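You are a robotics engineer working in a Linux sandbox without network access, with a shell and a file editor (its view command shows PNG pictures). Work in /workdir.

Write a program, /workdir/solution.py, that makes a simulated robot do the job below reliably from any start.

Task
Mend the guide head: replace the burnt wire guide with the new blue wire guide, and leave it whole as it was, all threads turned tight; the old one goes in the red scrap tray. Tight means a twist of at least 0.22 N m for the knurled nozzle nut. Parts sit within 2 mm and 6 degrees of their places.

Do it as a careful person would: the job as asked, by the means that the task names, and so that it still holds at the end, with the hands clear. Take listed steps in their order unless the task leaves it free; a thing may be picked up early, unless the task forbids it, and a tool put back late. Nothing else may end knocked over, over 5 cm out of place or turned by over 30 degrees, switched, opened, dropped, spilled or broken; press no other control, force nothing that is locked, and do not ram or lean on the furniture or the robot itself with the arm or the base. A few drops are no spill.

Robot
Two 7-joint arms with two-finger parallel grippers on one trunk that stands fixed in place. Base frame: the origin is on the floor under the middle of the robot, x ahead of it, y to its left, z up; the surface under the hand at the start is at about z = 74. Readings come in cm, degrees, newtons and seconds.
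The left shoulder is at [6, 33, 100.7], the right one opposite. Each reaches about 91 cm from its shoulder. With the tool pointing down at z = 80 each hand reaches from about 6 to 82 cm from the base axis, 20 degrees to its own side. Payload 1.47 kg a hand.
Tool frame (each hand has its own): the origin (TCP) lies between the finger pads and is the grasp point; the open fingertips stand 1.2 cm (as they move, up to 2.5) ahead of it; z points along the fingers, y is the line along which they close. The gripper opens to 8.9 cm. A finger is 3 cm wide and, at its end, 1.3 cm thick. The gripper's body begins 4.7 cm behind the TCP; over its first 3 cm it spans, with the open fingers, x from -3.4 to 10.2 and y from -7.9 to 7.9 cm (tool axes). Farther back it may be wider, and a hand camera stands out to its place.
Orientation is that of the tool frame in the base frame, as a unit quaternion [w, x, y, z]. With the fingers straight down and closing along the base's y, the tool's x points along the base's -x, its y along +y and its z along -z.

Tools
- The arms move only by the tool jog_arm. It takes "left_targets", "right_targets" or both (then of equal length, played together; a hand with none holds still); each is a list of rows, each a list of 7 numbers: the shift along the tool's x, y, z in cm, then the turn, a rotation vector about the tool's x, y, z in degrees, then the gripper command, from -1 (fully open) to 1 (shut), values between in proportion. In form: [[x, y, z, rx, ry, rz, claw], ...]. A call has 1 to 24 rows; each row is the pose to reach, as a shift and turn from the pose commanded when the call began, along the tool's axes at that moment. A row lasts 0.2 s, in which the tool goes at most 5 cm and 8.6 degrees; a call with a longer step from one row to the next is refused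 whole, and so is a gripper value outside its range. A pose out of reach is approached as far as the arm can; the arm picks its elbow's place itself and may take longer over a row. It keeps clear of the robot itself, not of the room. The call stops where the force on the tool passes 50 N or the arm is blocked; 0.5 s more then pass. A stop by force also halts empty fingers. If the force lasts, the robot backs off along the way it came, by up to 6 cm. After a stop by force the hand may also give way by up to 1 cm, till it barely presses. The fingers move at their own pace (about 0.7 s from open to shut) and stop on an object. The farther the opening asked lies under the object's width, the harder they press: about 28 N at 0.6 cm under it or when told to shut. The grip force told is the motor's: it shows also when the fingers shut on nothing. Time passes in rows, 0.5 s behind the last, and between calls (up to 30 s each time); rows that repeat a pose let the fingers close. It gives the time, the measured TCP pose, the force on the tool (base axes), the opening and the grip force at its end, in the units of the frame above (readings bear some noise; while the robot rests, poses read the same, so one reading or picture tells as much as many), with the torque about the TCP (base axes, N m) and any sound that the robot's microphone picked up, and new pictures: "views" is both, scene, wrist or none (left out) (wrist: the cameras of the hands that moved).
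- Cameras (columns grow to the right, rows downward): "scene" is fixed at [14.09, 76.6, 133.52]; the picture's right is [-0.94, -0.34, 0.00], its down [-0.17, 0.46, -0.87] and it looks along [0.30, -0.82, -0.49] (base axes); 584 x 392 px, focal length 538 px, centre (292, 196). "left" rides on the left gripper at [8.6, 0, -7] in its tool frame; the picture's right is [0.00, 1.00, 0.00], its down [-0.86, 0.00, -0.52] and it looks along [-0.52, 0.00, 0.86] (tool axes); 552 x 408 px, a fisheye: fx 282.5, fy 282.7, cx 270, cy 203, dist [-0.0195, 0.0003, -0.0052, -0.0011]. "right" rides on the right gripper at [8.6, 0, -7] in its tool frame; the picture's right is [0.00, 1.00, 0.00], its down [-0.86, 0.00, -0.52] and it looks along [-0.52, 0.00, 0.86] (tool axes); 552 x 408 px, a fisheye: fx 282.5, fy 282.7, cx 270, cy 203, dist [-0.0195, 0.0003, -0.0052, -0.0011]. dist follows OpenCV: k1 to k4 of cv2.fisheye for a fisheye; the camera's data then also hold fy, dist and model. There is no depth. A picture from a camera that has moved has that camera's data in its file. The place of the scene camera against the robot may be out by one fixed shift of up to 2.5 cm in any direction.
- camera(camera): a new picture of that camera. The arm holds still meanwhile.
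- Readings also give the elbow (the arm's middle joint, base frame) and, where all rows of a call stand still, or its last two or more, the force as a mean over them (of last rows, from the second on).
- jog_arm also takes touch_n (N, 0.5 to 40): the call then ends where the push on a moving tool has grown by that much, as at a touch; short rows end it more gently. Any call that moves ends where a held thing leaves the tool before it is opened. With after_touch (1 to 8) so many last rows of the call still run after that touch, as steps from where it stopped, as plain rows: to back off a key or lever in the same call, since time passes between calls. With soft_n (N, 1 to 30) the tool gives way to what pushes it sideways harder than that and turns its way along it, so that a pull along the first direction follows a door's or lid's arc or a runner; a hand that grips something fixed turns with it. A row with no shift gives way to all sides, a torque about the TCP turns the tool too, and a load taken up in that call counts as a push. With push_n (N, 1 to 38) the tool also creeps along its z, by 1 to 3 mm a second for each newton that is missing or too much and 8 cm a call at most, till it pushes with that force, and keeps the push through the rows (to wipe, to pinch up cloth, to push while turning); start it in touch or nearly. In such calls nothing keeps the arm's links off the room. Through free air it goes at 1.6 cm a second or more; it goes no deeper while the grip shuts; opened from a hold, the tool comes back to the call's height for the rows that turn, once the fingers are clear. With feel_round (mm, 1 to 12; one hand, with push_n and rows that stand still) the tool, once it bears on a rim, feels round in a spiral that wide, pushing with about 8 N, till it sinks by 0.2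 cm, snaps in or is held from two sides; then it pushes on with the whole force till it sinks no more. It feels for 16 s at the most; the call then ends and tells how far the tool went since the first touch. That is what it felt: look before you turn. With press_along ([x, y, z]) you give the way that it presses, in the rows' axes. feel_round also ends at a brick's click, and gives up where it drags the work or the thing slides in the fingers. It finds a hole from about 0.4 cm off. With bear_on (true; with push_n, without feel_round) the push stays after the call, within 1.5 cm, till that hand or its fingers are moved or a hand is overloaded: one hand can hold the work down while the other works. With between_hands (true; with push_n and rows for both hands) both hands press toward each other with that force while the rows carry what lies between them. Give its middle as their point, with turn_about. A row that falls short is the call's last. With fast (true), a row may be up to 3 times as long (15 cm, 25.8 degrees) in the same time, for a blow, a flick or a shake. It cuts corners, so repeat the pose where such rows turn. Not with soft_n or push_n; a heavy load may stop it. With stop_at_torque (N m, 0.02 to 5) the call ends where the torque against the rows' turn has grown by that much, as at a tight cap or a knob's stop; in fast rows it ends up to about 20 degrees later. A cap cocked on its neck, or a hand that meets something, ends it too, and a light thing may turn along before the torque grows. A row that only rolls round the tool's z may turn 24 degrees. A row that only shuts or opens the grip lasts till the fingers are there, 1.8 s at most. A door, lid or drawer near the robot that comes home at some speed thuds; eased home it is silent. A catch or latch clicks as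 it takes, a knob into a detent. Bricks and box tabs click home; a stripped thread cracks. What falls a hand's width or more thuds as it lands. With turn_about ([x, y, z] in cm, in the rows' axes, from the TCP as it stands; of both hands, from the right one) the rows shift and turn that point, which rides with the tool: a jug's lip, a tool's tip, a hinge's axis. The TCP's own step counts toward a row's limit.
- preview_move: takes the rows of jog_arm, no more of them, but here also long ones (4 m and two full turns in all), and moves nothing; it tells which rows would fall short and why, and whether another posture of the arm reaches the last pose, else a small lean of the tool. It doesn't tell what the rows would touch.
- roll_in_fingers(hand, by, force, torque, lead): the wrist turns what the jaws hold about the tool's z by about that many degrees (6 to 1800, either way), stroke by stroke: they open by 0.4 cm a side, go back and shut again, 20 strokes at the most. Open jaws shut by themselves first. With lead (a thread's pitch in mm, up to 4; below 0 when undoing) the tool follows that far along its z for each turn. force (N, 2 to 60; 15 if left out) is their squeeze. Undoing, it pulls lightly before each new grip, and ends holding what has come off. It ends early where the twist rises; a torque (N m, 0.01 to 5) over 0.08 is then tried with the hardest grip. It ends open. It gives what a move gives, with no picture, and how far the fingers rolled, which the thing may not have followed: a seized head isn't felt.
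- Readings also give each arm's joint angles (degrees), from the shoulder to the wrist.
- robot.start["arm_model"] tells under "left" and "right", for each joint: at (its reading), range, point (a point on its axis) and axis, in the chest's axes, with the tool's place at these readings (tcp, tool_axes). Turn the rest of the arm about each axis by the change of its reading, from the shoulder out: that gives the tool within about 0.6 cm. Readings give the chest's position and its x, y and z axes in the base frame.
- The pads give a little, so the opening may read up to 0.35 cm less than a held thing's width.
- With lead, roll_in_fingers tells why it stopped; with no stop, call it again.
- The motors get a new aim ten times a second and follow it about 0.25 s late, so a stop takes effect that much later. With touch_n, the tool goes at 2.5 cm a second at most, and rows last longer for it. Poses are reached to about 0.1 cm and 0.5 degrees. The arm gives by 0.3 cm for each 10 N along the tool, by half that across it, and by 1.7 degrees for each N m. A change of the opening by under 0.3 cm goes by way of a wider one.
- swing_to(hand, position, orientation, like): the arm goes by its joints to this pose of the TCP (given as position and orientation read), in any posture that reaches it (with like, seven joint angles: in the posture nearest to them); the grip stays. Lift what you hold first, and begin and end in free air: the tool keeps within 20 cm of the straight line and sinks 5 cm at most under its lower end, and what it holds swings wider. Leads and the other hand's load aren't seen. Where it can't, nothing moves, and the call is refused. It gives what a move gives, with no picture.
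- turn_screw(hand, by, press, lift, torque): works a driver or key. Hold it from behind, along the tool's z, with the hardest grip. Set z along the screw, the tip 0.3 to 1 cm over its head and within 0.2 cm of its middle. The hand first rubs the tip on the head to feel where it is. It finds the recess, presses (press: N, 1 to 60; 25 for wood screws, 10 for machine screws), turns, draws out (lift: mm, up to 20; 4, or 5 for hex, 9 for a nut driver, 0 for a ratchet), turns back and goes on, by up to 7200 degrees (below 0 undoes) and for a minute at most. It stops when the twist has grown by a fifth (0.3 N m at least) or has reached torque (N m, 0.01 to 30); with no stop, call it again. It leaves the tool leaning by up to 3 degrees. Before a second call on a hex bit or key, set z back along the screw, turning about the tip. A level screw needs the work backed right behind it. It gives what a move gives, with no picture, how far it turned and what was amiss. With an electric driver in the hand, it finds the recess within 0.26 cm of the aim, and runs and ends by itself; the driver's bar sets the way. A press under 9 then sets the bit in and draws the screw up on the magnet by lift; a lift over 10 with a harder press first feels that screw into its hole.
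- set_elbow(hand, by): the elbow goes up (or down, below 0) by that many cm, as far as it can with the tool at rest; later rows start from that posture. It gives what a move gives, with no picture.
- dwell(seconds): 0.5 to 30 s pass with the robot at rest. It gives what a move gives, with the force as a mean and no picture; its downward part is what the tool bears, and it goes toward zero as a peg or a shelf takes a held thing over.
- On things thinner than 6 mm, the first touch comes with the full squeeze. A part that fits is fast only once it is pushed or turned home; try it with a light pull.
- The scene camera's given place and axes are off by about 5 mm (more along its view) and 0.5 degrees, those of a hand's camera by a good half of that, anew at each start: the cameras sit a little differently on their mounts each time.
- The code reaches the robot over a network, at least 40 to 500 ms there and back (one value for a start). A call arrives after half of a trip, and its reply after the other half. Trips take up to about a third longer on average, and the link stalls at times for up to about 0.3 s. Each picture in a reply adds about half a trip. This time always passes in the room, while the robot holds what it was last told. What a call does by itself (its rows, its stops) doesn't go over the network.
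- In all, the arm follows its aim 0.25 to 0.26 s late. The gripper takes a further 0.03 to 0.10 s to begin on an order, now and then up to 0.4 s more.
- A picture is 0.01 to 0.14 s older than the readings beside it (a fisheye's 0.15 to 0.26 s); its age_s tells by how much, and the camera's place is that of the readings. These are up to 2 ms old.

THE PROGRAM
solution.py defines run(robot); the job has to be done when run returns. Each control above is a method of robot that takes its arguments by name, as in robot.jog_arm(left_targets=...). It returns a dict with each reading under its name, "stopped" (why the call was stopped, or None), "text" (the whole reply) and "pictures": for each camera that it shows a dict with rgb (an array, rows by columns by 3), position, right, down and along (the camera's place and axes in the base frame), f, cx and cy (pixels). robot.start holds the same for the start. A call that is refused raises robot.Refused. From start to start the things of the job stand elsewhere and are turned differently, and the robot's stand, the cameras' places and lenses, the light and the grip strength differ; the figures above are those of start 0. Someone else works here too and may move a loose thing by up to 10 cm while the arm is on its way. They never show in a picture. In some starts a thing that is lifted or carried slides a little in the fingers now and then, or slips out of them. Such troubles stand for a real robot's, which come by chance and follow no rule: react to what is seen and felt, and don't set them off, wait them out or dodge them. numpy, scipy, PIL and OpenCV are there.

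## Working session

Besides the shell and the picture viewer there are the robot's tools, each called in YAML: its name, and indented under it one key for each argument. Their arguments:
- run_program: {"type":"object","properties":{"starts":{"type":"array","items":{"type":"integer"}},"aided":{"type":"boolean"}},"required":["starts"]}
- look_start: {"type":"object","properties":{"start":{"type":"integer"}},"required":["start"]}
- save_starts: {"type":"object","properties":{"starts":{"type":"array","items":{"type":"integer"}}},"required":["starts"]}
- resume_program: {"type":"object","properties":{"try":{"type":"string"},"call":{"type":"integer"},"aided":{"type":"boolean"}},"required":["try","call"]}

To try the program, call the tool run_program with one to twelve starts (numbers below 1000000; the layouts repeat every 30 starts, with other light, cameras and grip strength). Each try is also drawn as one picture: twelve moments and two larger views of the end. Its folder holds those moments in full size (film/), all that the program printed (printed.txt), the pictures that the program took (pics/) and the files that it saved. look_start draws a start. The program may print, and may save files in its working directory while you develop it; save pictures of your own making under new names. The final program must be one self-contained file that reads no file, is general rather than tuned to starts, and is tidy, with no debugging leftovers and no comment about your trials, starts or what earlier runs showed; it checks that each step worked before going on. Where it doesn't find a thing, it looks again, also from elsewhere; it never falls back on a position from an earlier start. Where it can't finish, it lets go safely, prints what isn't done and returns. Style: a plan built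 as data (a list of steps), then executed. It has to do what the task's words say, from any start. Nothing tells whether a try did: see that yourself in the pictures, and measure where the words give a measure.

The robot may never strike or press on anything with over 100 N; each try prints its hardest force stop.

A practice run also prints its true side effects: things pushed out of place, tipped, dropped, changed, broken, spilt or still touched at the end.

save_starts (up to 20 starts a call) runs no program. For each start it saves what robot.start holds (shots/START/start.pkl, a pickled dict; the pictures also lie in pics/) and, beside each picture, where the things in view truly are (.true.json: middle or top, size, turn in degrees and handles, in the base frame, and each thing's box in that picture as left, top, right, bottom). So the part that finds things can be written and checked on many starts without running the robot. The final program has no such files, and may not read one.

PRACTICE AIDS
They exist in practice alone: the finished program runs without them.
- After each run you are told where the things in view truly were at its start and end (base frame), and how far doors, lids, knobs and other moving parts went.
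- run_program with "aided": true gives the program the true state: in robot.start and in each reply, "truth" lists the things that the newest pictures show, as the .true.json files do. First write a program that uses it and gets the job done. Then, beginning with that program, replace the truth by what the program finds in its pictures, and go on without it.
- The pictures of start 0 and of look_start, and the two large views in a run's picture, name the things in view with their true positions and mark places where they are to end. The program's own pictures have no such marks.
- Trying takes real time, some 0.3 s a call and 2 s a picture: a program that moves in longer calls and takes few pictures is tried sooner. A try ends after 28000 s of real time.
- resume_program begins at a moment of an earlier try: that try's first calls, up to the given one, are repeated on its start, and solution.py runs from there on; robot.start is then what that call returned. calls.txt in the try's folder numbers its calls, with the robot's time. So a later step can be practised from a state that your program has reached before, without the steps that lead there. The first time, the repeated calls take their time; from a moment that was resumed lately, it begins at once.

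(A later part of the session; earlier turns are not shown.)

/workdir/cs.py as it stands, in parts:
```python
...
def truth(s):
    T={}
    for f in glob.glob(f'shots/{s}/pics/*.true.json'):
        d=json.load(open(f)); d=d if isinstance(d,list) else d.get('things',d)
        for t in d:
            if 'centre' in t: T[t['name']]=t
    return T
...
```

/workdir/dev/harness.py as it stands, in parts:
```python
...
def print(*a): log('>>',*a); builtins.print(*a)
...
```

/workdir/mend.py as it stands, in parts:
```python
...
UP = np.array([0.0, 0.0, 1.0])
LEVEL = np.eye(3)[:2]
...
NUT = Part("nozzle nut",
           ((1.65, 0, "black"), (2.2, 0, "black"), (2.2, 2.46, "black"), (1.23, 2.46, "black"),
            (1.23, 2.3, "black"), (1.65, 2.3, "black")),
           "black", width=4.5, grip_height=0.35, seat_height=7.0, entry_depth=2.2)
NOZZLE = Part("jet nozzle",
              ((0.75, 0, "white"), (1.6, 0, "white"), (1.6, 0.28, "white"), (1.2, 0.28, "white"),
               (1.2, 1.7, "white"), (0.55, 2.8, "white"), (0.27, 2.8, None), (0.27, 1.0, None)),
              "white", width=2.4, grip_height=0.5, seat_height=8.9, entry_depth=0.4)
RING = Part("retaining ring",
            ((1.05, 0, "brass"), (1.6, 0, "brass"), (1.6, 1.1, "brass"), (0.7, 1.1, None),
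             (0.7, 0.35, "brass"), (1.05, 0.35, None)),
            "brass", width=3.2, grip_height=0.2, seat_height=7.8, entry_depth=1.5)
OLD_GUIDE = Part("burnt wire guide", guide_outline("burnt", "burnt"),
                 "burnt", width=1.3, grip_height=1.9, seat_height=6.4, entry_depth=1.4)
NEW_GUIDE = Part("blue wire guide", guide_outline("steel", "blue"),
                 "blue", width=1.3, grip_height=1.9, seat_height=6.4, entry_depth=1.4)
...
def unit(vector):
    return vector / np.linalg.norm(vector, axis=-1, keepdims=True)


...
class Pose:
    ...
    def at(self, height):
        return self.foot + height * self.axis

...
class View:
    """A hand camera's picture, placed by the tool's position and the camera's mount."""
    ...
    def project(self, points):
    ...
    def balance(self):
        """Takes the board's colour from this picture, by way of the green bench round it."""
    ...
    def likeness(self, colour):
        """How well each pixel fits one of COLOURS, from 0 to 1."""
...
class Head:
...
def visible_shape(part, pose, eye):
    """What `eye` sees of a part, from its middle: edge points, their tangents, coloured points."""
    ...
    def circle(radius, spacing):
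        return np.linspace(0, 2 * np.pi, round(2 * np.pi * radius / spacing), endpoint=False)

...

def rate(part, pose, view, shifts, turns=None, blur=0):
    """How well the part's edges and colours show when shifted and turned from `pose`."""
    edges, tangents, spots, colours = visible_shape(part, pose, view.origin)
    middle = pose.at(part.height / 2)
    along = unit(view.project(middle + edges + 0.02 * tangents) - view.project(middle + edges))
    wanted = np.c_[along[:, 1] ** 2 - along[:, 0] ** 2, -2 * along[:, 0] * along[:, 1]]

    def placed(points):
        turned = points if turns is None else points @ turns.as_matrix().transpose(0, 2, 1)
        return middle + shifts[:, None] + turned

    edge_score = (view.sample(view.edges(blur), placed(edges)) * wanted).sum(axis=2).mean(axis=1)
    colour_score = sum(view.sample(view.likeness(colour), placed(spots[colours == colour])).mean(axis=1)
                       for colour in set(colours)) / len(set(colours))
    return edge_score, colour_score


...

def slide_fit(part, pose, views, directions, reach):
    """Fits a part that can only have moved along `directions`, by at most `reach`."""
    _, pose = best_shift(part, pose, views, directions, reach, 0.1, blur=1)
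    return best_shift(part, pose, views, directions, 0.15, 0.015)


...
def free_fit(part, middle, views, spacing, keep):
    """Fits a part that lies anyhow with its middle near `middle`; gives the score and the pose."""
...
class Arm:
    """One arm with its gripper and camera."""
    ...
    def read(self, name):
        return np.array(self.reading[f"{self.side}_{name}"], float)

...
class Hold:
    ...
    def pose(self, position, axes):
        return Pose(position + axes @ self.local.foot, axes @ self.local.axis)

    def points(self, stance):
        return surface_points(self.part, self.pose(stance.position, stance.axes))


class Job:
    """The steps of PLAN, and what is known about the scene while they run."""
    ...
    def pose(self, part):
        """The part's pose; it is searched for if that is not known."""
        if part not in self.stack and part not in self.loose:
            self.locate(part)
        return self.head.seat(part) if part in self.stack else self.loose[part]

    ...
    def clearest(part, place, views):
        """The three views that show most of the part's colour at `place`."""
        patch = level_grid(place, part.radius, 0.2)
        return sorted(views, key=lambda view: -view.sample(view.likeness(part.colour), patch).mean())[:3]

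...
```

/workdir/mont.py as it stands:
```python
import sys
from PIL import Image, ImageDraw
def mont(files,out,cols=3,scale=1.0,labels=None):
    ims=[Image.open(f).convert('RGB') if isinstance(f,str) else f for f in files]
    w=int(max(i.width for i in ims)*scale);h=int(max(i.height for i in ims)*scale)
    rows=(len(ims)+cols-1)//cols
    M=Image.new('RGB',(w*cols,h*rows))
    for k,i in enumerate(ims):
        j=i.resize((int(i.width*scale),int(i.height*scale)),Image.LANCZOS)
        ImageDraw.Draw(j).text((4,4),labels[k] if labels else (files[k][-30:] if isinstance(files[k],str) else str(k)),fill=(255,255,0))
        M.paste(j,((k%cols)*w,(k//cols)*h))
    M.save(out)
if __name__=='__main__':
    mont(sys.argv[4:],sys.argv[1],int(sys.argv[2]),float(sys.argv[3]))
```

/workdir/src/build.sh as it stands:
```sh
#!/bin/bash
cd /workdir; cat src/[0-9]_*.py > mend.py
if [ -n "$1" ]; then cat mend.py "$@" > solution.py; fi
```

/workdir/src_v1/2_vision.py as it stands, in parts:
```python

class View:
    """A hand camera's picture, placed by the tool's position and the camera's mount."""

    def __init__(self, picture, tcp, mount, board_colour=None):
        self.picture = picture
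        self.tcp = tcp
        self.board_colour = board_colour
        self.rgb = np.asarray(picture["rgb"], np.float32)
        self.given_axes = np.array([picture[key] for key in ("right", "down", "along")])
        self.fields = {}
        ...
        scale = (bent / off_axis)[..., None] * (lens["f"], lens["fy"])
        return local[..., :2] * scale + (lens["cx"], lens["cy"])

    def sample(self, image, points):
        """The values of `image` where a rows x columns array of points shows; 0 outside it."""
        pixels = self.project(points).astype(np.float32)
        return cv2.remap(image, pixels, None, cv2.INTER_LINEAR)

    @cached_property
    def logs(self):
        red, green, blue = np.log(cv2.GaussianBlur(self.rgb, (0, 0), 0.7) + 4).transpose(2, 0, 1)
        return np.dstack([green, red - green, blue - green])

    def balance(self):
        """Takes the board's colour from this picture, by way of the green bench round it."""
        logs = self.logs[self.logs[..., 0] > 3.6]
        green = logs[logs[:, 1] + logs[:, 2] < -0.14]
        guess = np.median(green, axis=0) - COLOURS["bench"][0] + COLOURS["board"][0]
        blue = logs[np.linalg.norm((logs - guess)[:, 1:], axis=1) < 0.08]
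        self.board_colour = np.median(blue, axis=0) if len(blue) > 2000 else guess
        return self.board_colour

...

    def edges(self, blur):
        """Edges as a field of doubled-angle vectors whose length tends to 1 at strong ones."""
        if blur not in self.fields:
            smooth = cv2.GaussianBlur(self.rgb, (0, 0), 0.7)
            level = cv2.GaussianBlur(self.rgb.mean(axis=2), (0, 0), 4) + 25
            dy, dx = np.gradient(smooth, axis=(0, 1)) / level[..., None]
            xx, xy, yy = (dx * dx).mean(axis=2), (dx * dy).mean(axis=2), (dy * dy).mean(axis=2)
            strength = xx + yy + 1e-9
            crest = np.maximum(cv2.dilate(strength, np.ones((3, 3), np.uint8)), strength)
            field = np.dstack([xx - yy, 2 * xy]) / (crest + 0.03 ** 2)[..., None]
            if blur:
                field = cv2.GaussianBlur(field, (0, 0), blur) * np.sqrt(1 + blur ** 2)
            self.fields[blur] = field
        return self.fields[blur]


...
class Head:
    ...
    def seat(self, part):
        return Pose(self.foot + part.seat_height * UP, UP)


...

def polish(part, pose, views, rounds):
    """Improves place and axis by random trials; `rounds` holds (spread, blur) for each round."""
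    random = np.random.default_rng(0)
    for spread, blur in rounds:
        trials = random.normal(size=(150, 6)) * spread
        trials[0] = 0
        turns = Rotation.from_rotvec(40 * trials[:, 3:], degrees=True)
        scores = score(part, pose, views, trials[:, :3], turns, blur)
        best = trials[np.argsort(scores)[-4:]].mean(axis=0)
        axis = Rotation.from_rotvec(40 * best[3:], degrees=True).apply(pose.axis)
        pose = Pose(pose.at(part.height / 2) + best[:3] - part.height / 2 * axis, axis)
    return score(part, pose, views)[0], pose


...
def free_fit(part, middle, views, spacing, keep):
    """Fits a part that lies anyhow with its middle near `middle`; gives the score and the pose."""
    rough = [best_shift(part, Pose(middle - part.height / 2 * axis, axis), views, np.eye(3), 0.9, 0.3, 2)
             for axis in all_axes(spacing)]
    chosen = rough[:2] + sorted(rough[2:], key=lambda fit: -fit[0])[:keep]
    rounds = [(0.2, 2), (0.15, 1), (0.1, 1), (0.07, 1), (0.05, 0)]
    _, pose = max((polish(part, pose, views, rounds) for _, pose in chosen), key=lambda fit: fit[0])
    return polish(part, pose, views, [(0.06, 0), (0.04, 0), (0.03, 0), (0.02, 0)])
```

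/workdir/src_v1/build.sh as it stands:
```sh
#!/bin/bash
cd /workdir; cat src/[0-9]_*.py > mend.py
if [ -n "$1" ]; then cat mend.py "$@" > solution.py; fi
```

run_program:
  starts: [2]
  aided: true

```text
start 2: the program ran to its end; ended at 193 s after 81 calls; force stops 0; side effects: none; picture: runs/020_start2/film.png
truly, at the start (base frame, cm): blue wire guide middle [50.4, -3.7, 76.4], turned 100.0 degrees; jet nozzle middle [33.0, 3.0, 85.3], turned -90.0 degrees; knurled nozzle nut middle [33.0, 3.0, 83.3], turned -90.0 degrees; red scrap tray top [31.0, -14.0, 75.4], turned -90.0 degrees; guide head middle [33.0, 3.0, 78.9], turned -90.0 degrees; guide kit board middle [37.0, 3.0, 75.4], turned -90.0 degrees; guide head leaflet middle [69.2, 8.3, 87.3], turned -90.0 degrees; red scrap tray middle [31.0, -14.0, 76.2], turned -90.0 degrees; red parts case middle [43.0, -45.5, 74.8], turned 7.0 degrees; blue parts case middle [29.0, -46.0, 74.8], turned -8.0 degrees
truly, at the end (base frame, cm): blue wire guide middle [50.4, -3.7, 76.4], turned 100.0 degrees; jet nozzle middle [33.0, 3.0, 85.3], turned -90.0 degrees; knurled nozzle nut middle [33.0, 3.0, 83.3], turned -90.0 degrees; red scrap tray top [31.0, -14.0, 75.4], turned -90.0 degrees; guide head middle [33.0, 3.0, 78.9], turned -90.0 degrees; guide kit board middle [37.0, 3.0, 75.4], turned -90.0 degrees; red scrap tray middle [31.0, -14.0, 76.2], turned -90.0 degrees; guide head leaflet middle [69.2, 8.3, 87.3], turned -90.0 degrees
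```

```bash
cd /workdir; cat runs/020_start2/out.txt
```

```text
start ([94, -43, -54, 112, -34, 95, -136], 124, 0.0)
first ([166, -21, -105, 96, -21, 79, -120], 127, 6.4)
elbow ([169, -17, -111, 97, -16, 78, -123], 128, 7.4) of reach, approached as far as the arm can: row 1|chest position: [0.0, -0.02, 100.69]|chest axes: [[1.0, 0.0, 0.0], [0.0, 1.0, 0.0], [0.0, 0.0, 1.0]]
  swing ([50, 7, -1, 97, 0, 75, -135], 129, 10.7) [ 0.   -0.01 -0.01] 5.4, -135.1]|right_elbow: [11.79, -26.17, 129.2]|chest position: [0.01, -0.02, 100.69]|chest axes: [[1.0, 0.0, 0.0], [0.0, 1.0, 0.0], [0.0, 0.0, 1.0]]
none [-7, -17, 14, -2, -2, 3, 11, 26, 37, 31, 25, 26, 46, 26, 40, 26, 36, 22, 36, 32, 16, 18, 22, 24]
  swing ([26, -1, 18, 104, 0, 77, -80], 130, 90.8) [-0.02  0.01  0.02] , 76.8, -80.0]|right_elbow: [9.6, -29.41, 130.11]|chest position: [0.0, -0.02, 100.69]|chest axes: [[1.0, 0.0, 0.0], [0.0, 1.0, 0.0], [0.0, 0.0, 1.0]]
elbow [(14, 14, 0.0, 1), (-2, -2, 0.0, 1), (31, 16, 0.0, 1), (0, 0, 0.0, 1), (0, 0, 0.0, 1), (5, 5, 0.0, 1), (14, 14, 0.0, 1), (29, 29, 0.0, 1), (39, 39, 0.0, 1), (33, 13, 0.1, 1), (7, 7, 0.0, 1), (11, 11, 0.0, 1), (28, 28, 0.0, 1), (10, 10, 0.1, 1), (22, 22, 0.0, 1), (10, 10, 0.0, 1), (20, 20, 0.0, 1), (6, 6, 0.0, 1), (22, 22, 0.0, 1), (18, 18, 0.0, 1), (2, 2, 0.0, 1), (5, 5, 0.0, 1), (9, 9, 0.0, 1), (12, 12, 0.1, 1)]
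```

```bash
cd /workdir && for d in runs/019_*; do echo $d $(stat -c '%y' $d/calls.pkl | cut -c12-19) $(ls $d/pics | wc -l); done; nproc; sed -n '/DROP 261/,/cannot get/p' runs/019_start9/out.txt | grep -v short | cut -c1-120 | head -60
```

```text
runs/019_start16 12:42:58 208
runs/019_start2 12:45:20 238
runs/019_start4 12:38:40 198
runs/019_start9 13:54:55 1190
2
   DROP 261 blue wire guide row 5 of 12 [36.46  8.4  89.69]
>> fit blue wire guide: the part left the fingers
[263] t 598.80 recover
[265] t 602.50 survey
    spot 0.82 [32.81  7.8  75.03] 0
    [278] head [33.01  8.02 75.03] 0.26 moved [0.2  0.22 0.  ] n 32
    tray [52.76 -4.61 75.03] 116.57 [53.1, -4.6, 76.1]
[278] t 626.20 fit blue wire guide
[278] t 626.20 locate blue wire guide
    [278] free 40 q 0.16 at [42.11  3.52 75.7 ] tilt 54 err [-0.29 -0.18 -0.3 ] true tilt 77 dt 3.38
    [278] free 40 q 0.08 at [32.72  2.86 79.07] tilt 137 err [-9.68 -0.84  3.07] true tilt 77 dt 3.11
    [278] free 40 q 0.09 at [ 27.87 -37.8   76.03] tilt 160 err [-14.53 -41.5    0.03] true tilt 77 dt 3.15
    [278] free 40 q 0.10 at [30.38  1.69 76.31] tilt 82 err [-12.02  -2.01   0.31] true tilt 77 dt 3.88
    [278] free 40 q 0.08 at [48.83 -5.98 74.8 ] tilt 114 err [ 6.43 -9.68 -1.2 ] true tilt 77 dt 5.11
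    [278] free 40 q 0.07 at [39.84  5.64 80.59] tilt 22 err [-2.56  1.94  4.59] true tilt 77 dt 4.84
    [278] free 40 q 0.10 at [ 27.86 -35.58  77.29] tilt 158 err [-14.54 -39.28   1.29] true tilt 77 dt 4.24
    [278] free 40 q 0.09 at [48.18 -5.14 75.76] tilt 126 err [ 5.78 -8.84 -0.24] true tilt 77 dt 2.85
    [291] free 20 q 0.12 at [42.87  3.56 75.05] tilt 163 err [ 0.47 -0.14 -0.95] true tilt 77 dt 6.32
    [304] free 20 q 0.13 at [29.11  2.53 75.38] tilt 175 err [-13.29  -1.17  -0.62] true tilt 77 dt 6.79
    [314] free 40 q 0.09 at [41.73  3.65 75.61] tilt 24 err [-0.67 -0.05 -0.39] true tilt 77 dt 5.06
    [314] free 40 q 0.08 at [41.72  4.76 76.88] tilt 123 err [-0.68  1.06  0.88] true tilt 77 dt 3.05
    [314] free 40 q 0.09 at [33.07  2.66 78.96] tilt 141 err [-9.33 -1.04  2.96] true tilt 77 dt 2.80
    [314] free 40 q 0.07 at [33.01  4.72 80.81] tilt 59 err [-9.39  1.02  4.81] true tilt 77 dt 2.96
    [314] free 40 q 0.09 at [46.64 -6.32 76.52] tilt 65 err [  4.24 -10.02   0.52] true tilt 77 dt 3.16
    [314] free 40 q 0.10 at [37.5   8.7  83.47] tilt 138 err [-4.9   5.    7.47] true tilt 77 dt 3.12
    [314] free 40 q 0.04 at [31.72  6.48 84.1 ] tilt 145 err [-10.68   2.78   8.1 ] true tilt 77 dt 2.57
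    [314] free 40 q 0.07 at [51.36 32.44 74.13] tilt 154 err [ 8.96 28.74 -1.87] true tilt 77 dt 3.04
    [326] free 20 q 0.10 at [37.6   8.26 81.91] tilt 78 err [-4.8   4.56  5.91] true tilt 77 dt 6.48
    [336] free 40 q 0.17 at [42.01  3.78 75.5 ] tilt 48 err [-0.39  0.08 -0.5 ] true tilt 77 dt 6.12
    [336] free 40 q 0.16 at [31.46  1.86 77.54] tilt 166 err [-10.94  -1.84   1.54] true tilt 77 dt 3.31
    [336] free 40 q 0.08 at [ 26.9  -37.43  76.83] tilt 154 err [-15.5  -41.13   0.83] true tilt 77 dt 3.13
    [336] free 40 q 0.24 at [ 31.89 -38.2   76.64] tilt 136 err [-10.51 -41.9    0.64] true tilt 77 dt 3.83
    [336] free 40 q 0.25 at [ 31.61 -38.28  76.51] tilt 135 err [-10.79 -41.98   0.51] true tilt 77 dt 4.57
    [336] free 40 q 0.06 at [ 27.95 -36.06  78.23] tilt 170 err [-14.45 -39.76   2.23] true tilt 77 dt 5.40
    [336] free 40 q 0.07 at [ 27.42 -37.9   76.37] tilt 163 err [-14.98 -41.6    0.37] true tilt 77 dt 3.27
    [336] free 40 q 0.20 at [ 31.59 -36.87  77.87] tilt 138 err [-10.81 -40.57   1.87] true tilt 77 dt 2.92
    [350] free 20 q 0.11 at [ 31.27 -39.25  74.8 ] tilt 96 err [-11.13 -42.95  -1.2 ] true tilt 77 dt 6.69
    [362] free 20 q 0.11 at [ 31.49 -39.29  74.98] tilt 97 err [-10.91 -42.99  -1.02] true tilt 77 dt 11.58
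    [370] free 40 q 0.16 at [42.78  3.21 76.14] tilt 140 err [ 0.38 -0.49  0.14] true tilt 77 dt 3.45
    [370] free 40 q 0.09 at [31.53  3.06 79.69] tilt 144 err [-10.87  -0.64   3.69] true tilt 77 dt 2.80
    [370] free 40 q 0.11 at [ 28.83 -38.21  75.78] tilt 152 err [-13.57 -41.91  -0.22] true tilt 77 dt 3.18
    [370] free 40 q 0.09 at [29.55  1.62 75.95] tilt 91 err [-12.85  -2.08  -0.05] true tilt 77 dt 3.54
    [370] free 40 q 0.10 at [46.66 -4.6  76.21] tilt 83 err [ 4.26 -8.3   0.21] true tilt 77 dt 3.18
    [370] free 40 q 0.08 at [ 28.52 -34.19  76.06] tilt 37 err [-13.88 -37.89   0.06] true tilt 77 dt 3.37
    [370] free 40 q 0.12 at [44.36  4.56 80.62] tilt 158 err [1.96 0.86 4.62] true tilt 77 dt 3.54
    [370] free 40 q 0.10 at [48.41 -3.88 76.03] tilt 87 err [ 6.01 -7.58  0.03] true tilt 77 dt 2.92
    [383] free 20 q 0.12 at [42.26  3.78 75.91] tilt 64 err [-0.14  0.08 -0.09] true tilt 77 dt 7.05
    [396] free 20 q 0.08 at [44.61  5.6  80.71] tilt 148 err [2.21 1.9  4.71] true tilt 77 dt 6.81
    [406] free 40 q 0.18 at [41.96  3.81 75.5 ] tilt 27 err [-0.44  0.11 -0.5 ] true tilt 77 dt 3.08
    [406] free 40 q 0.10 at [34.16  2.82 78.94] tilt 157 err [-8.24 -0.88  2.94] true tilt 77 dt 2.94
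    [406] free 40 q 0.16 at [41.55  3.75 76.42] tilt 29 err [-0.85  0.05  0.42] true tilt 77 dt 3.05
    [406] free 40 q 0.09 at [31.66  1.02 75.15] tilt 69 err [-10.74  -2.68  -0.85] true tilt 77 dt 3.35
    [406] free 40 q 0.08 at [31.68  5.32 85.46] tilt 135 err [-10.72   1.62   9.46] true tilt 77 dt 3.68
    [406] free 40 q 0.10 at [ 27.3  -37.08  76.5 ] tilt 154 err [-15.1  -40.78   0.5 ] true tilt 77 dt 3.15
    [406] free 40 q 0.13 at [46.63 -4.58 75.17] tilt 152 err [ 4.23 -8.28 -0.83] true tilt 77 dt 2.86
    [406] free 40 q 0.08 at [37.46  6.06 81.77] tilt 134 err [-4.94  2.36  5.77] true tilt 77 dt 2.79
    [419] free 20 q 0.11 at [43.03  3.48 74.71] tilt 163 err [ 0.63 -0.22 -1.29] true tilt 77 dt 6.82
    [429] free 20 q 0.21 at [42.43  3.68 76.06] tilt 77 err [ 0.03 -0.02  0.06] true tilt 77 dt 6.58
>> fit blue wire guide: the fingers cannot get at the blue wire guide
```

```bash
cd /workdir && cat > lc.py <<'E'
from mend import *
import pickle,re
from PIL import Image
from mont import mont
np.set_printoptions(precision=2,suppress=True,linewidth=200)
KEYS={'knurled':NUT,'jet':NOZZLE,'retaining':RING,'burnt':OLD_GUIDE,'blue':NEW_GUIDE}
class R: pass
def load(d):
    st,calls=pickle.load(open(f'runs/{d}/calls.pkl','rb')); T=open(f'runs/{d}/out.txt').read()
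    side='left' if 'take left' in T else 'right'
    r=R(); r.start=st; arm=Arm(r,side)
    m=re.search(r'\[(\d+)\] head \[(.*?)\] (\S+) moved .* n \d+ \[(.*?)\]',T); ncal=int(m[1])
    head=Head(np.array(m[2].split(),float),float(m[3])); mount=arm.mount+np.array(m[4].split(),float)
    V={}; truth={}; TR={}
    for i,(n,k,c) in enumerate(calls):
        for t in c.get('truth') or []:
            if 'centre' in t and not any(x in t['name'] for x in('case','board','leaf')): truth[t['name'].split()[0]]=t
        if side in c['pictures']: V[i+1]=(c['pictures'][side],np.array(c[side+'_position'])); TR[i+1]=dict(truth)
    def mk(i,bc=None):
        P,p=V[i]; v=View({**P,'rgb':cv2.imdecode(P['png'],1)},p,mount,bc); v.truth=TR[i]; v.n=i; return v
    bc=mk([i for i in V if i<=ncal][-7]).balance()
    r.head,r.arm,r.calls,r.ids,r.view,r.T=head,arm,calls,list(V),lambda i: mk(i,bc),T
    r.before=lambda n,k=3: [r.view(i) for i in [i for i in V if i<=n][-k:]]
    return r
def overlay(v,part,pose,half=2.8,size=260,draw=True,field=None):
    c=pose.at(part.height/2); uv=v.project(c); s=size/(2*half*v.picture['f']/np.linalg.norm(c-v.origin))
    src=(255*(v.rgb/255)**0.7).astype(np.uint8) if field is None else np.dstack([(255*field).clip(0,255).astype(np.uint8)]*3)
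    M=np.array([[s,0,size/2-s*uv[0]],[0,s,size/2-s*uv[1]]]); im=cv2.warpAffine(src,M,(size,size),flags=cv2.INTER_CUBIC)
    if draw:
        E,T,S,C=visible_shape(part,pose,v.origin)
        for q in (v.project(c+E)-uv)*s+size/2: cv2.circle(im,tuple(int(x) for x in q.round()),1,(255,0,0),-1)
    return im
def grid(rows,f):
    w=max(len(r) for r in rows); Image.fromarray(np.vstack([np.hstack(r+[r[0]*0]*(w-len(r))) for r in rows])).save(f)
E
python3 - <<'E'
import os; os.chdir('/workdir')
from lc import *
r=load('019_start9'); vs=r.before(429); print(vs[0].truth['blue'])
q,p=free_fit(NEW_GUIDE,np.array([42.4,3.7,76]),vs,20,8); print(q,p)
rows=[]
for n in (429,291):
    V=r.before(n); print([np.round(rate(NEW_GUIDE,p,v,np.zeros((1,3))),2).ravel() for v in V])
    rows.append([overlay(v,NEW_GUIDE,p,draw=d) for v in V for d in (0,1)])
V=r.before(291)
rows.append([overlay(v,NEW_GUIDE,p,draw=0,field=v.likeness(c)) for v in V for c in ('steel','blue')])
grid(rows,'pics/a.png')
E
```

```text
{'name': 'blue wire guide', 'centre': [42.4, 3.7, 76.0], 'size': [2.0, 2.0, 2.9], 'yaw': 86.0, 'tilt': 77, 'foot_top_z': [74.6, 77.4]}
0.20156598935348122 Pose(foot=array([43.81,  3.54, 75.68]), axis=array([-0.96,  0.1 ,  0.25]))
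[array([0.18, 0.63]), array([0.23, 0.59]), array([0.37, 0.54])]
[array([0.14, 0.7 ]), array([0.21, 0.69]), array([0.35, 0.58])]
```

View /workdir/pics/a.png

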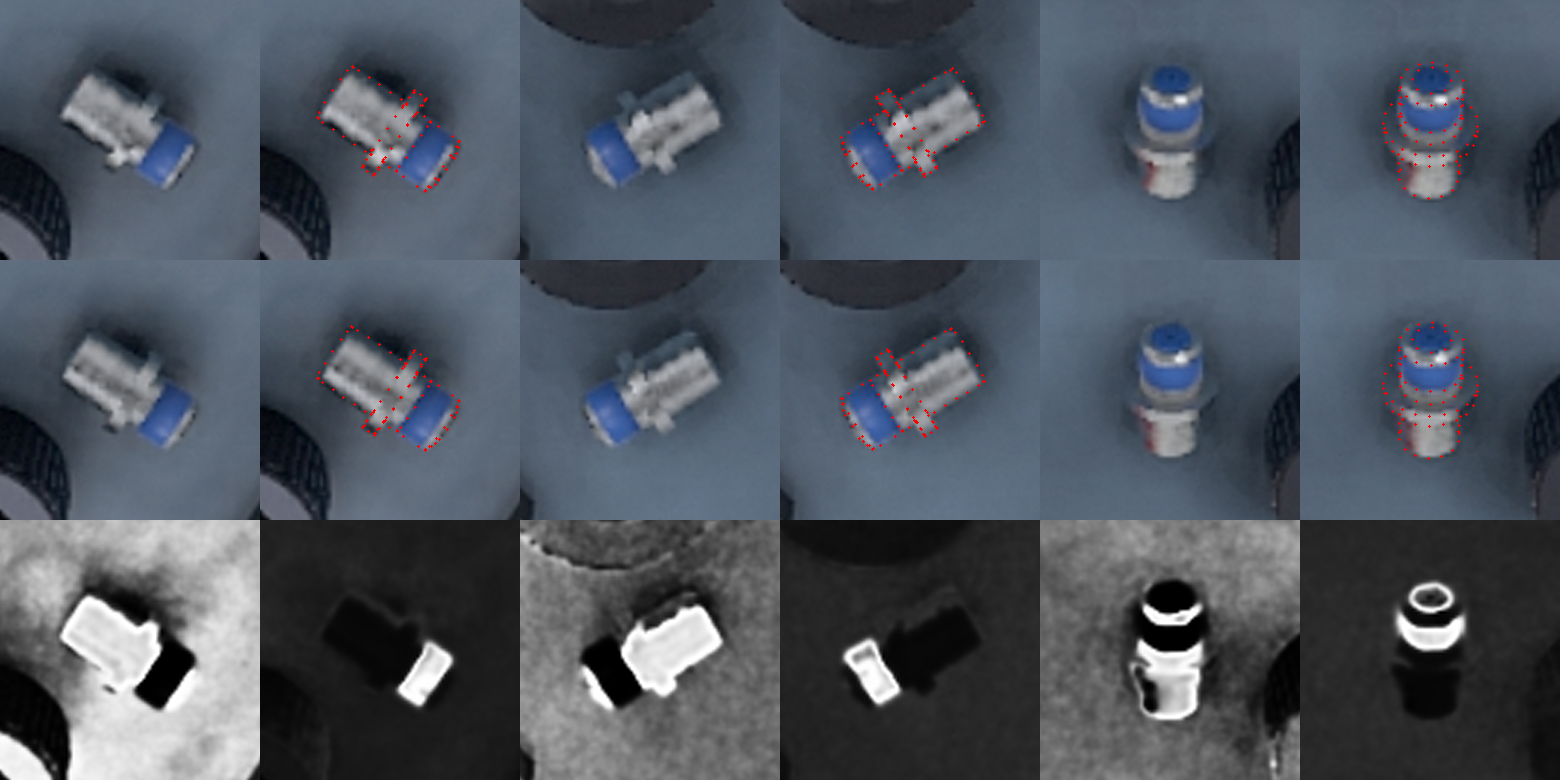

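```bash
cd /workdir && cat > mkbench.py <<'E'
from lc import *
import glob,sys,os
B=pickle.load(open('bench.pkl','rb')) if os.path.exists('bench.pkl') else []
for d in sys.argv[1:]:
    r=load(d); part=None; seen=set(); lastlocate=None; cnt={}
    for l in r.T.split('\n'):
        m=re.search(r'\] t \S+ (locate|set_aside|scrap|fit) (.*)',l)
        if m: part=[k for k,p in KEYS.items() if p.name==m[2]][0]
        m=re.search(r'\[(\d+)\] free (\d+) q (\S+) at \[(.*?)\]',l)
        if not m: continue
        n=int(m[1]); at=np.array(m[4].split(),float); near=m[2]=='20'
        ids=[i for i in r.ids if i<=n][-3:] if near else [i for i in r.ids if i<=n][-4:]
        if not near and n==int(re.search(r'\[(\d+)\] head',r.T)[1]): ids=[i for i in r.ids if i<=n][-7:-3]
        t=r.view(ids[-1]).truth.get(part)
        if not t: continue
        c=np.array(t['centre']); true=np.linalg.norm(at-c)<2
        key=(part,near,true,tuple((c if true else at/3).round()))
        cnt[key]=cnt.get(key,0)+1
        if cnt[key]>(3 if true and t['tilt'] else 1): continue
        if not true and np.linalg.norm(at-c)<4: continue
        B.append(dict(d=d,ids=ids,part=part,near=near,true=true,c=c,tilt=t['tilt'],at=at,q=float(m[3])))
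pickle.dump(B,open('bench.pkl','wb'))
import collections; print(collections.Counter((b['part'],b['near'],b['true'],b['tilt']>0 and b['true']) for b in B))
E
rm -f bench.pkl; python3 mkbench.py 019_start2 019_start4 019_start9 019_start16 017_start3 017_start7 017_start18 017_start20 016_start1
```

```text
Counter({('blue', False, np.False_, np.False_): 88, ('blue', True, np.False_, np.False_): 19, ('blue', True, np.True_, False): 13, ('blue', False, np.True_, False): 10, ('burnt', False, np.False_, np.False_): 9, ('blue', False, np.True_, np.True_): 7, ('blue', True, np.True_, np.True_): 6, ('jet', True, np.True_, np.True_): 4, ('burnt', False, np.True_, np.True_): 4, ('burnt', True, np.True_, np.True_): 4, ('jet', True, np.True_, False): 4, ('retaining', False, np.True_, False): 3, ('retaining', True, np.True_, False): 3, ('jet', False, np.True_, np.True_): 2, ('jet', False, np.True_, False): 2, ('burnt', False, np.True_, False): 2, ('burnt', True, np.True_, False): 2, ('knurled', False, np.True_, False): 2, ('knurled', True, np.True_, False): 2, ('knurled', False, np.False_, False): 1})
```

```bash
cd /workdir && python3 - <<'E'
def sub(f,a,b,n=1):
    s=open(f).read(); assert s.count(a)==n,(f,a,s.count(a)); open(f,'w').write(s.replace(a,b))
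V='src/2_vision.py'
s=open(V).read()
i=s.index('def rate('); j=s.index('def slide_fit(')
s=s[:i]+'''def loop_round(points, toward):
    """Points spread evenly just outside the outline that `points` have when seen along `toward`."""
    across = unit(np.cross(toward, (0.48, 0.64, 0.6)))
    angles = np.radians(np.arange(0, 361, 15))[:, None]
    directions = np.cos(angles) * across + np.sin(angles) * np.cross(toward, across)
    loop = points[(points @ directions.T).argmax(axis=0)] + 0.25 * directions
    way = np.r_[0, np.linalg.norm(np.diff(loop, axis=0), axis=1).cumsum()]
    return np.transpose([np.interp(np.linspace(0, way[-1], 36), way, values) for values in loop.T])


W = dict(e=1.0, c=0.3, f=0.2)


def rate(part, pose, view, shifts, turns=None, blur=0):
    """How well the part's edges and colours show when shifted and turned from `pose`."""
    edges, tangents, spots, colours = visible_shape(part, pose, view.origin)
    middle = pose.at(part.height / 2)
    along = unit(view.project(middle + edges + 0.02 * tangents) - view.project(middle + edges))
    wanted = np.c_[along[:, 1] ** 2 - along[:, 0] ** 2, -2 * along[:, 0] * along[:, 1]]

    def placed(points):
        turned = points if turns is None else points @ turns.as_matrix().transpose(0, 2, 1)
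        return view.project(middle + shifts[:, None] + turned).astype(np.float32)

    def at(image, pixels):
        return cv2.remap(image, pixels, None, cv2.INTER_LINEAR)

    inside, outside = placed(spots), placed(loop_round(edges, unit(view.origin - middle)))
    edge_score = (at(view.edges(blur), placed(edges)) * wanted).sum(axis=2).mean(axis=1)
    colour_score = sum(at(view.likeness(colour), inside[:, colours == colour].copy()).mean(axis=1)
                       for colour in set(colours)) / len(set(colours))
    own = at(view.likeness(part.colour), np.hstack([inside, outside]))
    mine = np.r_[colours == part.colour, np.zeros(outside.shape[1], bool)]
    contrast = (own * mine).sum(axis=1) / max(mine.sum(), 1) - own[:, ~mine].mean(axis=1)
    ground = np.maximum(np.maximum(view.likeness("board"), view.likeness("bench")), view.likeness("red"))
    solid = at(ground, outside).mean(axis=1) - at(ground, inside).mean(axis=1)
    return edge_score, colour_score, contrast, solid


def score(part, pose, views, shifts=np.zeros((1, 3)), turns=None, blur=0):
    """The mean over `views` of the edge rating, weighted by the colour rating."""
    ratings = [rate(part, pose, view, shifts, turns, blur) for view in views]
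    k = W.get(("k", blur), 1)
    return np.mean([W["e"] * edge * (0.2 + np.minimum(colour, 0.8)) + k * W["c"] * contrast + k * W["f"] * solid
                    for edge, colour, contrast, solid in ratings], axis=0)


def best_shift(part, pose, views, directions, reach, step, blur=0):
    """The best pose on a lattice spanned by `directions` round `pose`, with its score."""
    ticks = np.arange(-round(reach / step), round(reach / step) + 1) * step
    lattice = np.stack(np.meshgrid(*[ticks] * len(directions)), -1).reshape(-1, len(directions))
    shifts = lattice @ np.array(directions)
    scores = score(part, pose, views, shifts, blur=blur)
    return scores.max(), Pose(pose.foot + shifts[scores.argmax()], pose.axis)


'''+s[j:]
open('src/2_vision.py','w').write(s)
E
src/build.sh
cat > bench.py <<'E'
import os; os.environ['OMP_NUM_THREADS']='1'; os.environ['OPENBLAS_NUM_THREADS']='1'
from lc import *
import mend,sys,time,functools
from multiprocessing import Pool
cv2.setNumThreads(1)
B=pickle.load(open('bench.pkl','rb'))
L=functools.lru_cache(2)(load)
def one(i):
    b=B[i]; V=[L(b['d']).view(k) for k in b['ids']]; p=KEYS[b['part']]; rng=np.random.default_rng(i)
    st=b['c']+rng.uniform(-1,1,3)*(0.5 if b['near'] else 0.8) if b['true'] else b['at']
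    if not b['near']: V=Job.clearest(p,st,V)
    t=time.time(); q,pose=free_fit(p,st,V,*((20,8) if b['near'] else (40,2)))
    return q,np.linalg.norm(pose.at(p.height/2)-b['c']),abs(pose.tilt-b['tilt']),np.mean([rate(p,pose,v,np.zeros((1,3))) for v in V],0).ravel(),time.time()-t,pose
if __name__=='__main__':
    exec(sys.argv[1],mend.__dict__)
    sel=eval(sys.argv[2]) if len(sys.argv)>2 else (lambda i,b: b['true'] and (b['tilt']>0 or i%3==0) or not b['true'] and (b['q']>0.115))
    I=[i for i,b in enumerate(B) if sel(i,b)]
    with Pool(2) as P: R=P.map(one,I,chunksize=4)
    pickle.dump(dict(zip(I,R)),open('benchres.pkl','wb'))
    for near in (1,0):
        for i,r in sorted(zip(I,R),key=lambda x:(B[x[0]]['part'],B[x[0]]['tilt'])):
            b=B[i]
            if b['near']==near and b['true']: print('near' if near else 'far ',i,b['part'][:5],b['tilt'],'q %.2f err %.2f %.0f'%r[:3],r[3],'BAD' if r[1]>(0.22 if near else 0.6) or (near and r[2]>6) else '')
        print('false',[(i,round(r[0],2),r[3].round(2).tolist()) for i,r in sorted(zip(I,R),key=lambda x:-x[1][0]) if B[i]['near']==near and not B[i]['true']][:6])
    print('time',np.mean([r[4] for r in R]))
E
time python3 bench.py "pass"
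```

```text
near 18 blue 0 q 0.75 err 0.11 0 [0.51 0.69 0.52 0.67] 
near 24 blue 0 q 0.72 err 0.04 1 [0.47 0.7  0.59 0.57] 
near 156 blue 0 q 0.71 err 0.09 1 [0.47 0.69 0.53 0.64] 
near 171 blue 0 q 0.72 err 0.10 0 [0.5  0.7  0.54 0.52] 
near 174 blue 0 q 0.69 err 0.07 0 [0.45 0.69 0.55 0.63] 
near 183 blue 0 q 0.64 err 0.11 2 [0.46 0.66 0.42 0.62] 
near 16 blue 77 q 0.57 err 0.04 2 [0.27 0.77 0.69 0.53] 
near 17 blue 77 q 0.50 err 0.06 2 [0.24 0.72 0.55 0.57] 
near 56 blue 77 q 0.46 err 0.02 1 [0.25 0.66 0.56 0.42] 
near 75 blue 77 q 0.46 err 0.06 2 [0.24 0.67 0.57 0.43] 
near 79 blue 77 q 0.47 err 0.08 1 [0.27 0.65 0.56 0.39] 
near 155 blue 77 q 0.46 err 0.09 3 [0.23 0.69 0.54 0.52] 
near 48 burnt 0 q 0.74 err 0.14 0 [0.49 0.66 0.6  0.7 ] 
near 6 burnt 77 q 0.59 err 0.03 2 [0.32 0.69 0.62 0.6 ] 
near 35 burnt 77 q 0.47 err 0.10 2 [0.3  0.59 0.49 0.46] 
near 38 burnt 77 q 0.47 err 0.07 1 [0.31 0.58 0.49 0.5 ] 
near 40 burnt 77 q 0.48 err 0.08 0 [0.3  0.59 0.49 0.48] 
near 27 jet 0 q 0.98 err 0.05 1 [0.57 0.89 0.86 0.72] 
near 141 jet 0 q 1.03 err 0.07 0 [0.62 0.92 0.87 0.75] 
near 46 jet 108 q 0.91 err 0.12 0 [0.52 0.89 0.85 0.68] 
near 4 jet 110 q 0.94 err 0.06 0 [0.54 0.93 0.88 0.69] 
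near 21 jet 110 q 0.91 err 0.04 0 [0.5  0.93 0.88 0.74] 
near 3 jet 121 q 0.96 err 0.06 0 [0.55 0.94 0.89 0.69] 
near 186 knurl 0 q 0.62 err 0.06 2 [0.46 0.71 0.26 0.64] 
false [(87, np.float64(0.22), [0.17, 0.48, 0.17, 0.27]), (97, np.float64(0.21), [0.26, 0.53, 0.0, 0.01]), (57, np.float64(0.17), [0.16, 0.58, -0.01, 0.24]), (8, np.float64(0.06), [0.08, 0.38, 0.01, 0.08])]
far  0 blue 0 q 0.50 err 0.03 1 [0.34 0.62 0.5  0.36] 
far  138 blue 0 q 0.46 err 0.08 1 [0.32 0.6  0.33 0.55] 
far  177 blue 0 q 0.51 err 0.07 1 [0.34 0.63 0.5  0.41] 
far  9 blue 77 q 0.43 err 0.11 1 [0.24 0.6  0.48 0.48] 
far  10 blue 77 q 0.43 err 0.15 1 [0.23 0.6  0.48 0.48] 
far  12 blue 77 q 0.43 err 0.14 0 [0.23 0.6  0.48 0.48] 
far  49 blue 77 q 0.47 err 0.06 2 [0.23 0.66 0.58 0.5 ] 
far  58 blue 77 q 0.41 err 0.10 2 [0.18 0.65 0.58 0.43] 
far  59 blue 77 q 0.41 err 0.12 2 [0.18 0.65 0.59 0.43] 
far  146 blue 77 q 0.46 err 0.48 26 [0.14 0.8  0.66 0.6 ] 
far  144 burnt 0 q 0.65 err 0.38 154 [0.44 0.67 0.63 0.37] 
far  5 burnt 77 q 0.73 err 0.04 4 [0.44 0.7  0.64 0.7 ] 
far  28 burnt 77 q 0.48 err 0.16 4 [0.24 0.66 0.57 0.53] 
far  29 burnt 77 q 0.46 err 0.19 2 [0.23 0.65 0.57 0.47] 
far  36 burnt 77 q 0.50 err 0.17 5 [0.25 0.66 0.57 0.56] 
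far  45 jet 108 q 0.53 err 0.72 23 [0.23 0.78 0.62 0.58] BAD
far  2 jet 121 q 0.56 err 0.06 68 [0.26 0.84 0.63 0.58] 
far  162 knurl 0 q 0.78 err 0.08 2 [0.57 0.72 0.36 0.76] 
far  159 retai 0 q 1.01 err 0.14 1 [0.65 0.8  0.72 0.74] 
false [(134, np.float64(0.47), [0.23, 0.63, 0.68, 0.39]), (68, np.float64(0.45), [0.29, 0.69, 0.51, 0.18]), (67, np.float64(0.44), [0.33, 0.67, 0.47, 0.08]), (86, np.float64(0.33), [0.15, 0.65, 0.73, -0.1]), (130, np.float64(0.33), [0.3, 0.87, -0.04, 0.21]), (150, np.float64(0.31), [0.25, 0.44, 0.29, 0.04])]
time 5.870967204506333
real	3m46.348s
user	7m12.325s
sys	0m7.367s
```

```bash
cd /workdir && python3 - <<'E'
def sub(f,a,b,n=1):
    s=open(f).read(); assert s.count(a)==n,(f,a,s.count(a)); open(f,'w').write(s.replace(a,b))
V='src/2_vision.py'
s=open(V).read()
i=s.index('W = dict('); j=s.index('def polish(')
s=s[:i]+'''def rate(part, pose, view, shifts, turns, blur):
    """Rates poses shifted and turned from `pose` in two ways.

    First by how well the part's edges and colours show, then by how it stands out from what is round it.
    """
    edges, tangents, spots, colours = visible_shape(part, pose, view.origin)
    middle = pose.at(part.height / 2)
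    along = unit(view.project(middle + edges + 0.02 * tangents) - view.project(middle + edges))
    wanted = np.c_[along[:, 1] ** 2 - along[:, 0] ** 2, -2 * along[:, 0] * along[:, 1]]

    def pixels(points):
        turned = points if turns is None else points @ turns.as_matrix().transpose(0, 2, 1)
        return view.project(middle + shifts[:, None] + turned)

    def mean(image, places):
        return read_pixels(image, places).mean(axis=1) if places.size else 0

    inside, outside = pixels(spots), pixels(loop_round(edges, unit(view.origin - middle)))
    edge = (read_pixels(view.edges(blur), pixels(edges)) * wanted).sum(axis=2).mean(axis=1)
    shown = {colour: mean(view.likeness(colour), inside[:, colours == colour]) for colour in set(colours)}
    elsewhere = np.hstack([inside[:, colours != part.colour], outside])
    by_colour = shown.get(part.colour, 0) - mean(view.likeness(part.colour), elsewhere)
    by_ground = mean(view.ground_likeness, outside) - mean(view.ground_likeness, inside)
    colour = np.minimum(np.mean(list(shown.values()), axis=0), 0.8)
    return edge * (0.2 + colour), 0.3 * by_colour + 0.2 * by_ground


def score(part, pose, views, shifts=np.zeros((1, 3)), turns=None, blur=0, contrast=1):
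    """The mean over `views` of both ratings; `contrast` is the weight of the second."""
    ratings = np.mean([rate(part, pose, view, shifts, turns, blur) for view in views], axis=0)
    return ratings[0] + contrast * ratings[1]


def best_shift(part, pose, views, directions, reach, step, **options):
    """The best pose on a lattice spanned by `directions` round `pose`, with its score."""
    ticks = np.arange(-round(reach / step), round(reach / step) + 1) * step
    lattice = np.stack(np.meshgrid(*[ticks] * len(directions)), -1).reshape(-1, len(directions))
    shifts = lattice @ np.array(directions)
    scores = score(part, pose, views, shifts, **options)
    return scores.max(), Pose(pose.foot + shifts[scores.argmax()], pose.axis)


def slide_fit(part, pose, views, directions, reach):
    """Fits a part that can only have moved along `directions`, by at most `reach`."""
    _, pose = best_shift(part, pose, views, directions, reach, 0.1, blur=1, contrast=0.5)
    _, pose = best_shift(part, pose, views, directions, 0.15, 0.015, contrast=0)
    return score(part, pose, views)[0], pose


'''+s[j:]
open(V,'w').write(s)
sub(V,'''        pixels = self.project(points).astype(np.float32)
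        return cv2.remap(image, pixels, None, cv2.INTER_LINEAR)
''','''        return read_pixels(image, self.project(points))
''')
sub(V,'''class View:
''','''def read_pixels(image, pixels):
    return cv2.remap(image, np.ascontiguousarray(pixels, np.float32), None, cv2.INTER_LINEAR)


class View:
''')
sub(V,'''    def edges(self, blur):
''','''    @cached_property
    def ground_likeness(self):
        return np.max([self.likeness(colour) for colour in ("board", "bench", "red")], axis=0)

    def edges(self, blur):
''')
sub(V,"np.eye(3), 0.9, 0.3, 2)","np.eye(3), 0.9, 0.3, blur=2)")
sub('bench.py',"np.zeros((1,3)))","np.zeros((1,3)),None,0)")
E
src/build.sh
cat > sl.py <<'E'
import os; os.environ['OMP_NUM_THREADS']='1'; os.environ['OPENBLAS_NUM_THREADS']='1'
from lc import *
import sys,collections
from multiprocessing import Pool
def one(d):
    r=load(d); out=[]; part=None
    for l in r.T.split('\n'):
        m=re.search(r'\[(\d+)\] slide (\w+) (\d) (\S+) q (\S+) moved \[(.*?)\] err \[(.*?)\] true tilt (\d+)',l)
        if not m or int(m[8])>3: continue
        v=r.before(int(m[1]),1)[0]; err=np.array(m[7].split(),float); moved=np.array(m[6].split(),float)
        ks={'nut':['knurled'],'nozzle':['jet'],'ring':['retaining'],'guide':['blue','burnt']}[m[2]]
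        k=min((k for k in ks if k in v.truth),key=lambda k:np.linalg.norm(np.array(v.truth[k]['centre'])-v.tcp)); p=KEYS[k]
        old=Pose(np.array(v.truth[k]['centre'])+err-p.height/2*UP,UP); D=LEVEL if m[3]=='2' else [UP]
        q,new=slide_fit(p,Pose(old.foot-moved,UP),[v],D,float(m[4])); onhead=np.linalg.norm((old.foot-r.head.foot)[:2])<5
        out.append(((k,m[3],m[4],onhead),q,np.linalg.norm(new.foot-old.foot)))
        if m[3]=='2':
            if not onhead: out.append(((k,'neg','aside',False),slide_fit(p,Pose(old.foot+[0,0,0]+(2*p.radius+1.6)*unit((v.origin-v.tcp)*[1,1,0]),UP),[v],D,1.5)[0],0))
            for k2,p2 in KEYS.items():
                order=['blue','retaining','jet','knurled']; rank=lambda k: order.index(k.replace('burnt','blue'))
                if onhead and (rank(k2)>rank(k) or {k,k2}=={'blue','burnt'}): out.append(((k2,'neg',k,True),slide_fit(p2,r.head.seat(p2),[v],D,0.8)[0],0))
    return out
if __name__=='__main__':
    with Pool(2) as P: R=sum(P.map(one,sys.argv[1:]),[])
    S=collections.defaultdict(list)
    for k,q,e in R: S[k].append((q,e))
    for k in sorted(S): a=np.array(S[k]); print(*k,len(a),'q %.2f..%.2f'%(a[:,0].min(),a[:,0].max()),'dmax %.2f'%a[:,1].max() if k[1]!='neg' else '')
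E
time python3 sl.py 019_start2 019_start4 019_start16 017_start3 017_start7 017_start18 017_start20 016_start1
```

```text
blue 1 0.50 True 22 q 0.21..0.43 dmax 0.02
blue 2 0.20 False 1 q 0.45..0.45 dmax 0.01
blue 2 0.60 False 11 q 0.50..0.79 dmax 0.02
blue 2 0.80 True 14 q 0.45..0.64 dmax 0.02
blue 2 1.50 False 11 q 0.59..0.79 dmax 0.02
blue neg aside False 23 q 0.01..0.11 
blue neg burnt True 17 q 0.07..0.15 
burnt 2 0.20 True 1 q 0.22..0.22 dmax 0.02
burnt 2 0.60 False 1 q 0.47..0.47 dmax 0.01
burnt 2 0.60 True 8 q 0.37..0.57 dmax 0.02
burnt 2 1.50 False 1 q 0.65..0.65 dmax 0.00
burnt 2 1.50 True 8 q 0.59..0.69 dmax 0.02
burnt neg aside False 2 q 0.04..0.06 
burnt neg blue True 14 q 0.11..0.18 
jet 1 0.50 True 21 q 0.31..0.52 dmax 0.02
jet 2 0.20 False 1 q 0.44..0.44 dmax 0.01
jet 2 0.20 True 1 q 0.45..0.45 dmax 0.00
jet 2 0.60 False 9 q 0.36..0.79 dmax 0.02
jet 2 0.60 True 8 q 0.53..0.72 dmax 0.02
jet 2 0.80 True 14 q 0.62..0.79 dmax 0.02
jet 2 1.50 False 9 q 0.89..1.04 dmax 0.02
jet 2 1.50 True 8 q 0.67..0.85 dmax 0.02
jet neg aside False 19 q -0.07..0.02 
jet neg blue True 14 q 0.14..0.37 
jet neg burnt True 17 q 0.07..0.35 
jet neg retaining True 31 q 0.04..0.17 
knurled 1 0.50 True 21 q 0.20..0.58 dmax 0.03
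knurled 2 0.20 False 1 q 0.38..0.38 dmax 0.00
knurled 2 0.20 True 1 q 0.22..0.22 dmax 0.02
knurled 2 0.60 False 8 q 0.26..0.51 dmax 0.02
knurled 2 0.60 True 8 q 0.33..0.43 dmax 0.03
knurled 2 0.80 True 7 q 0.45..0.53 dmax 0.03
knurled 2 1.50 False 9 q 0.00..0.71 dmax 0.79
knurled 2 1.50 True 8 q 0.47..0.54 dmax 0.02
knurled neg aside False 18 q -0.00..0.15 
knurled neg blue True 14 q 0.07..0.20 
knurled neg burnt True 17 q 0.06..0.19 
knurled neg jet True 31 q 0.01..0.14 
knurled neg retaining True 31 q 0.04..0.15 
retaining 1 0.50 True 22 q 0.60..0.84 dmax 0.03
retaining 2 0.20 False 1 q 0.78..0.78 dmax 0.02
retaining 2 0.20 True 1 q 0.60..0.60 dmax 0.02
retaining 2 0.60 False 9 q 0.57..0.92 dmax 0.02
retaining 2 0.60 True 8 q 0.68..0.77 dmax 0.06
retaining 2 0.80 True 14 q 0.61..0.82 dmax 0.02
retaining 2 1.50 False 9 q 0.55..1.05 dmax 0.02
retaining 2 1.50 True 8 q 0.70..0.82 dmax 0.01
retaining neg aside False 19 q -0.01..0.12 
retaining neg blue True 14 q 0.10..0.21 
retaining neg burnt True 17 q 0.08..0.21 
real	0m47.127s
user	1m18.099s
sys	0m3.658s
```

```bash
cd /workdir && python3 bench.py "pass" "lambda i,b: b['near'] and not b['true']" && python3 - <<'E'
from lc import *
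B=pickle.load(open('bench.pkl','rb')); R=pickle.load(open('benchres.pkl','rb'))
rows=[]
for i in sorted(R,key=lambda i:-R[i][0])[:3]:
    r=load(B[i]['d']); print(i,B[i]['d'],R[i][5].foot); rows.append([overlay(r.view(k),NEW_GUIDE,R[i][5],half=6) for k in B[i]['ids']])
grid(rows,'pics/a.png')
E
```

```text
false [(170, np.float64(0.28), [0.14, 0.15]), (123, np.float64(0.26), [0.06, 0.2]), (69, np.float64(0.25), [0.13, 0.13]), (105, np.float64(0.23), [0.09, 0.13]), (87, np.float64(0.22), [0.12, 0.1]), (98, np.float64(0.21), [0.08, 0.12])]
false []
time 7.173017690056248
170 017_start7 [ 42.31 -35.85  76.02]
123 019_start9 [32.4   4.25 80.52]
69 019_start9 [ 32.3  -40.19  76.55]
```

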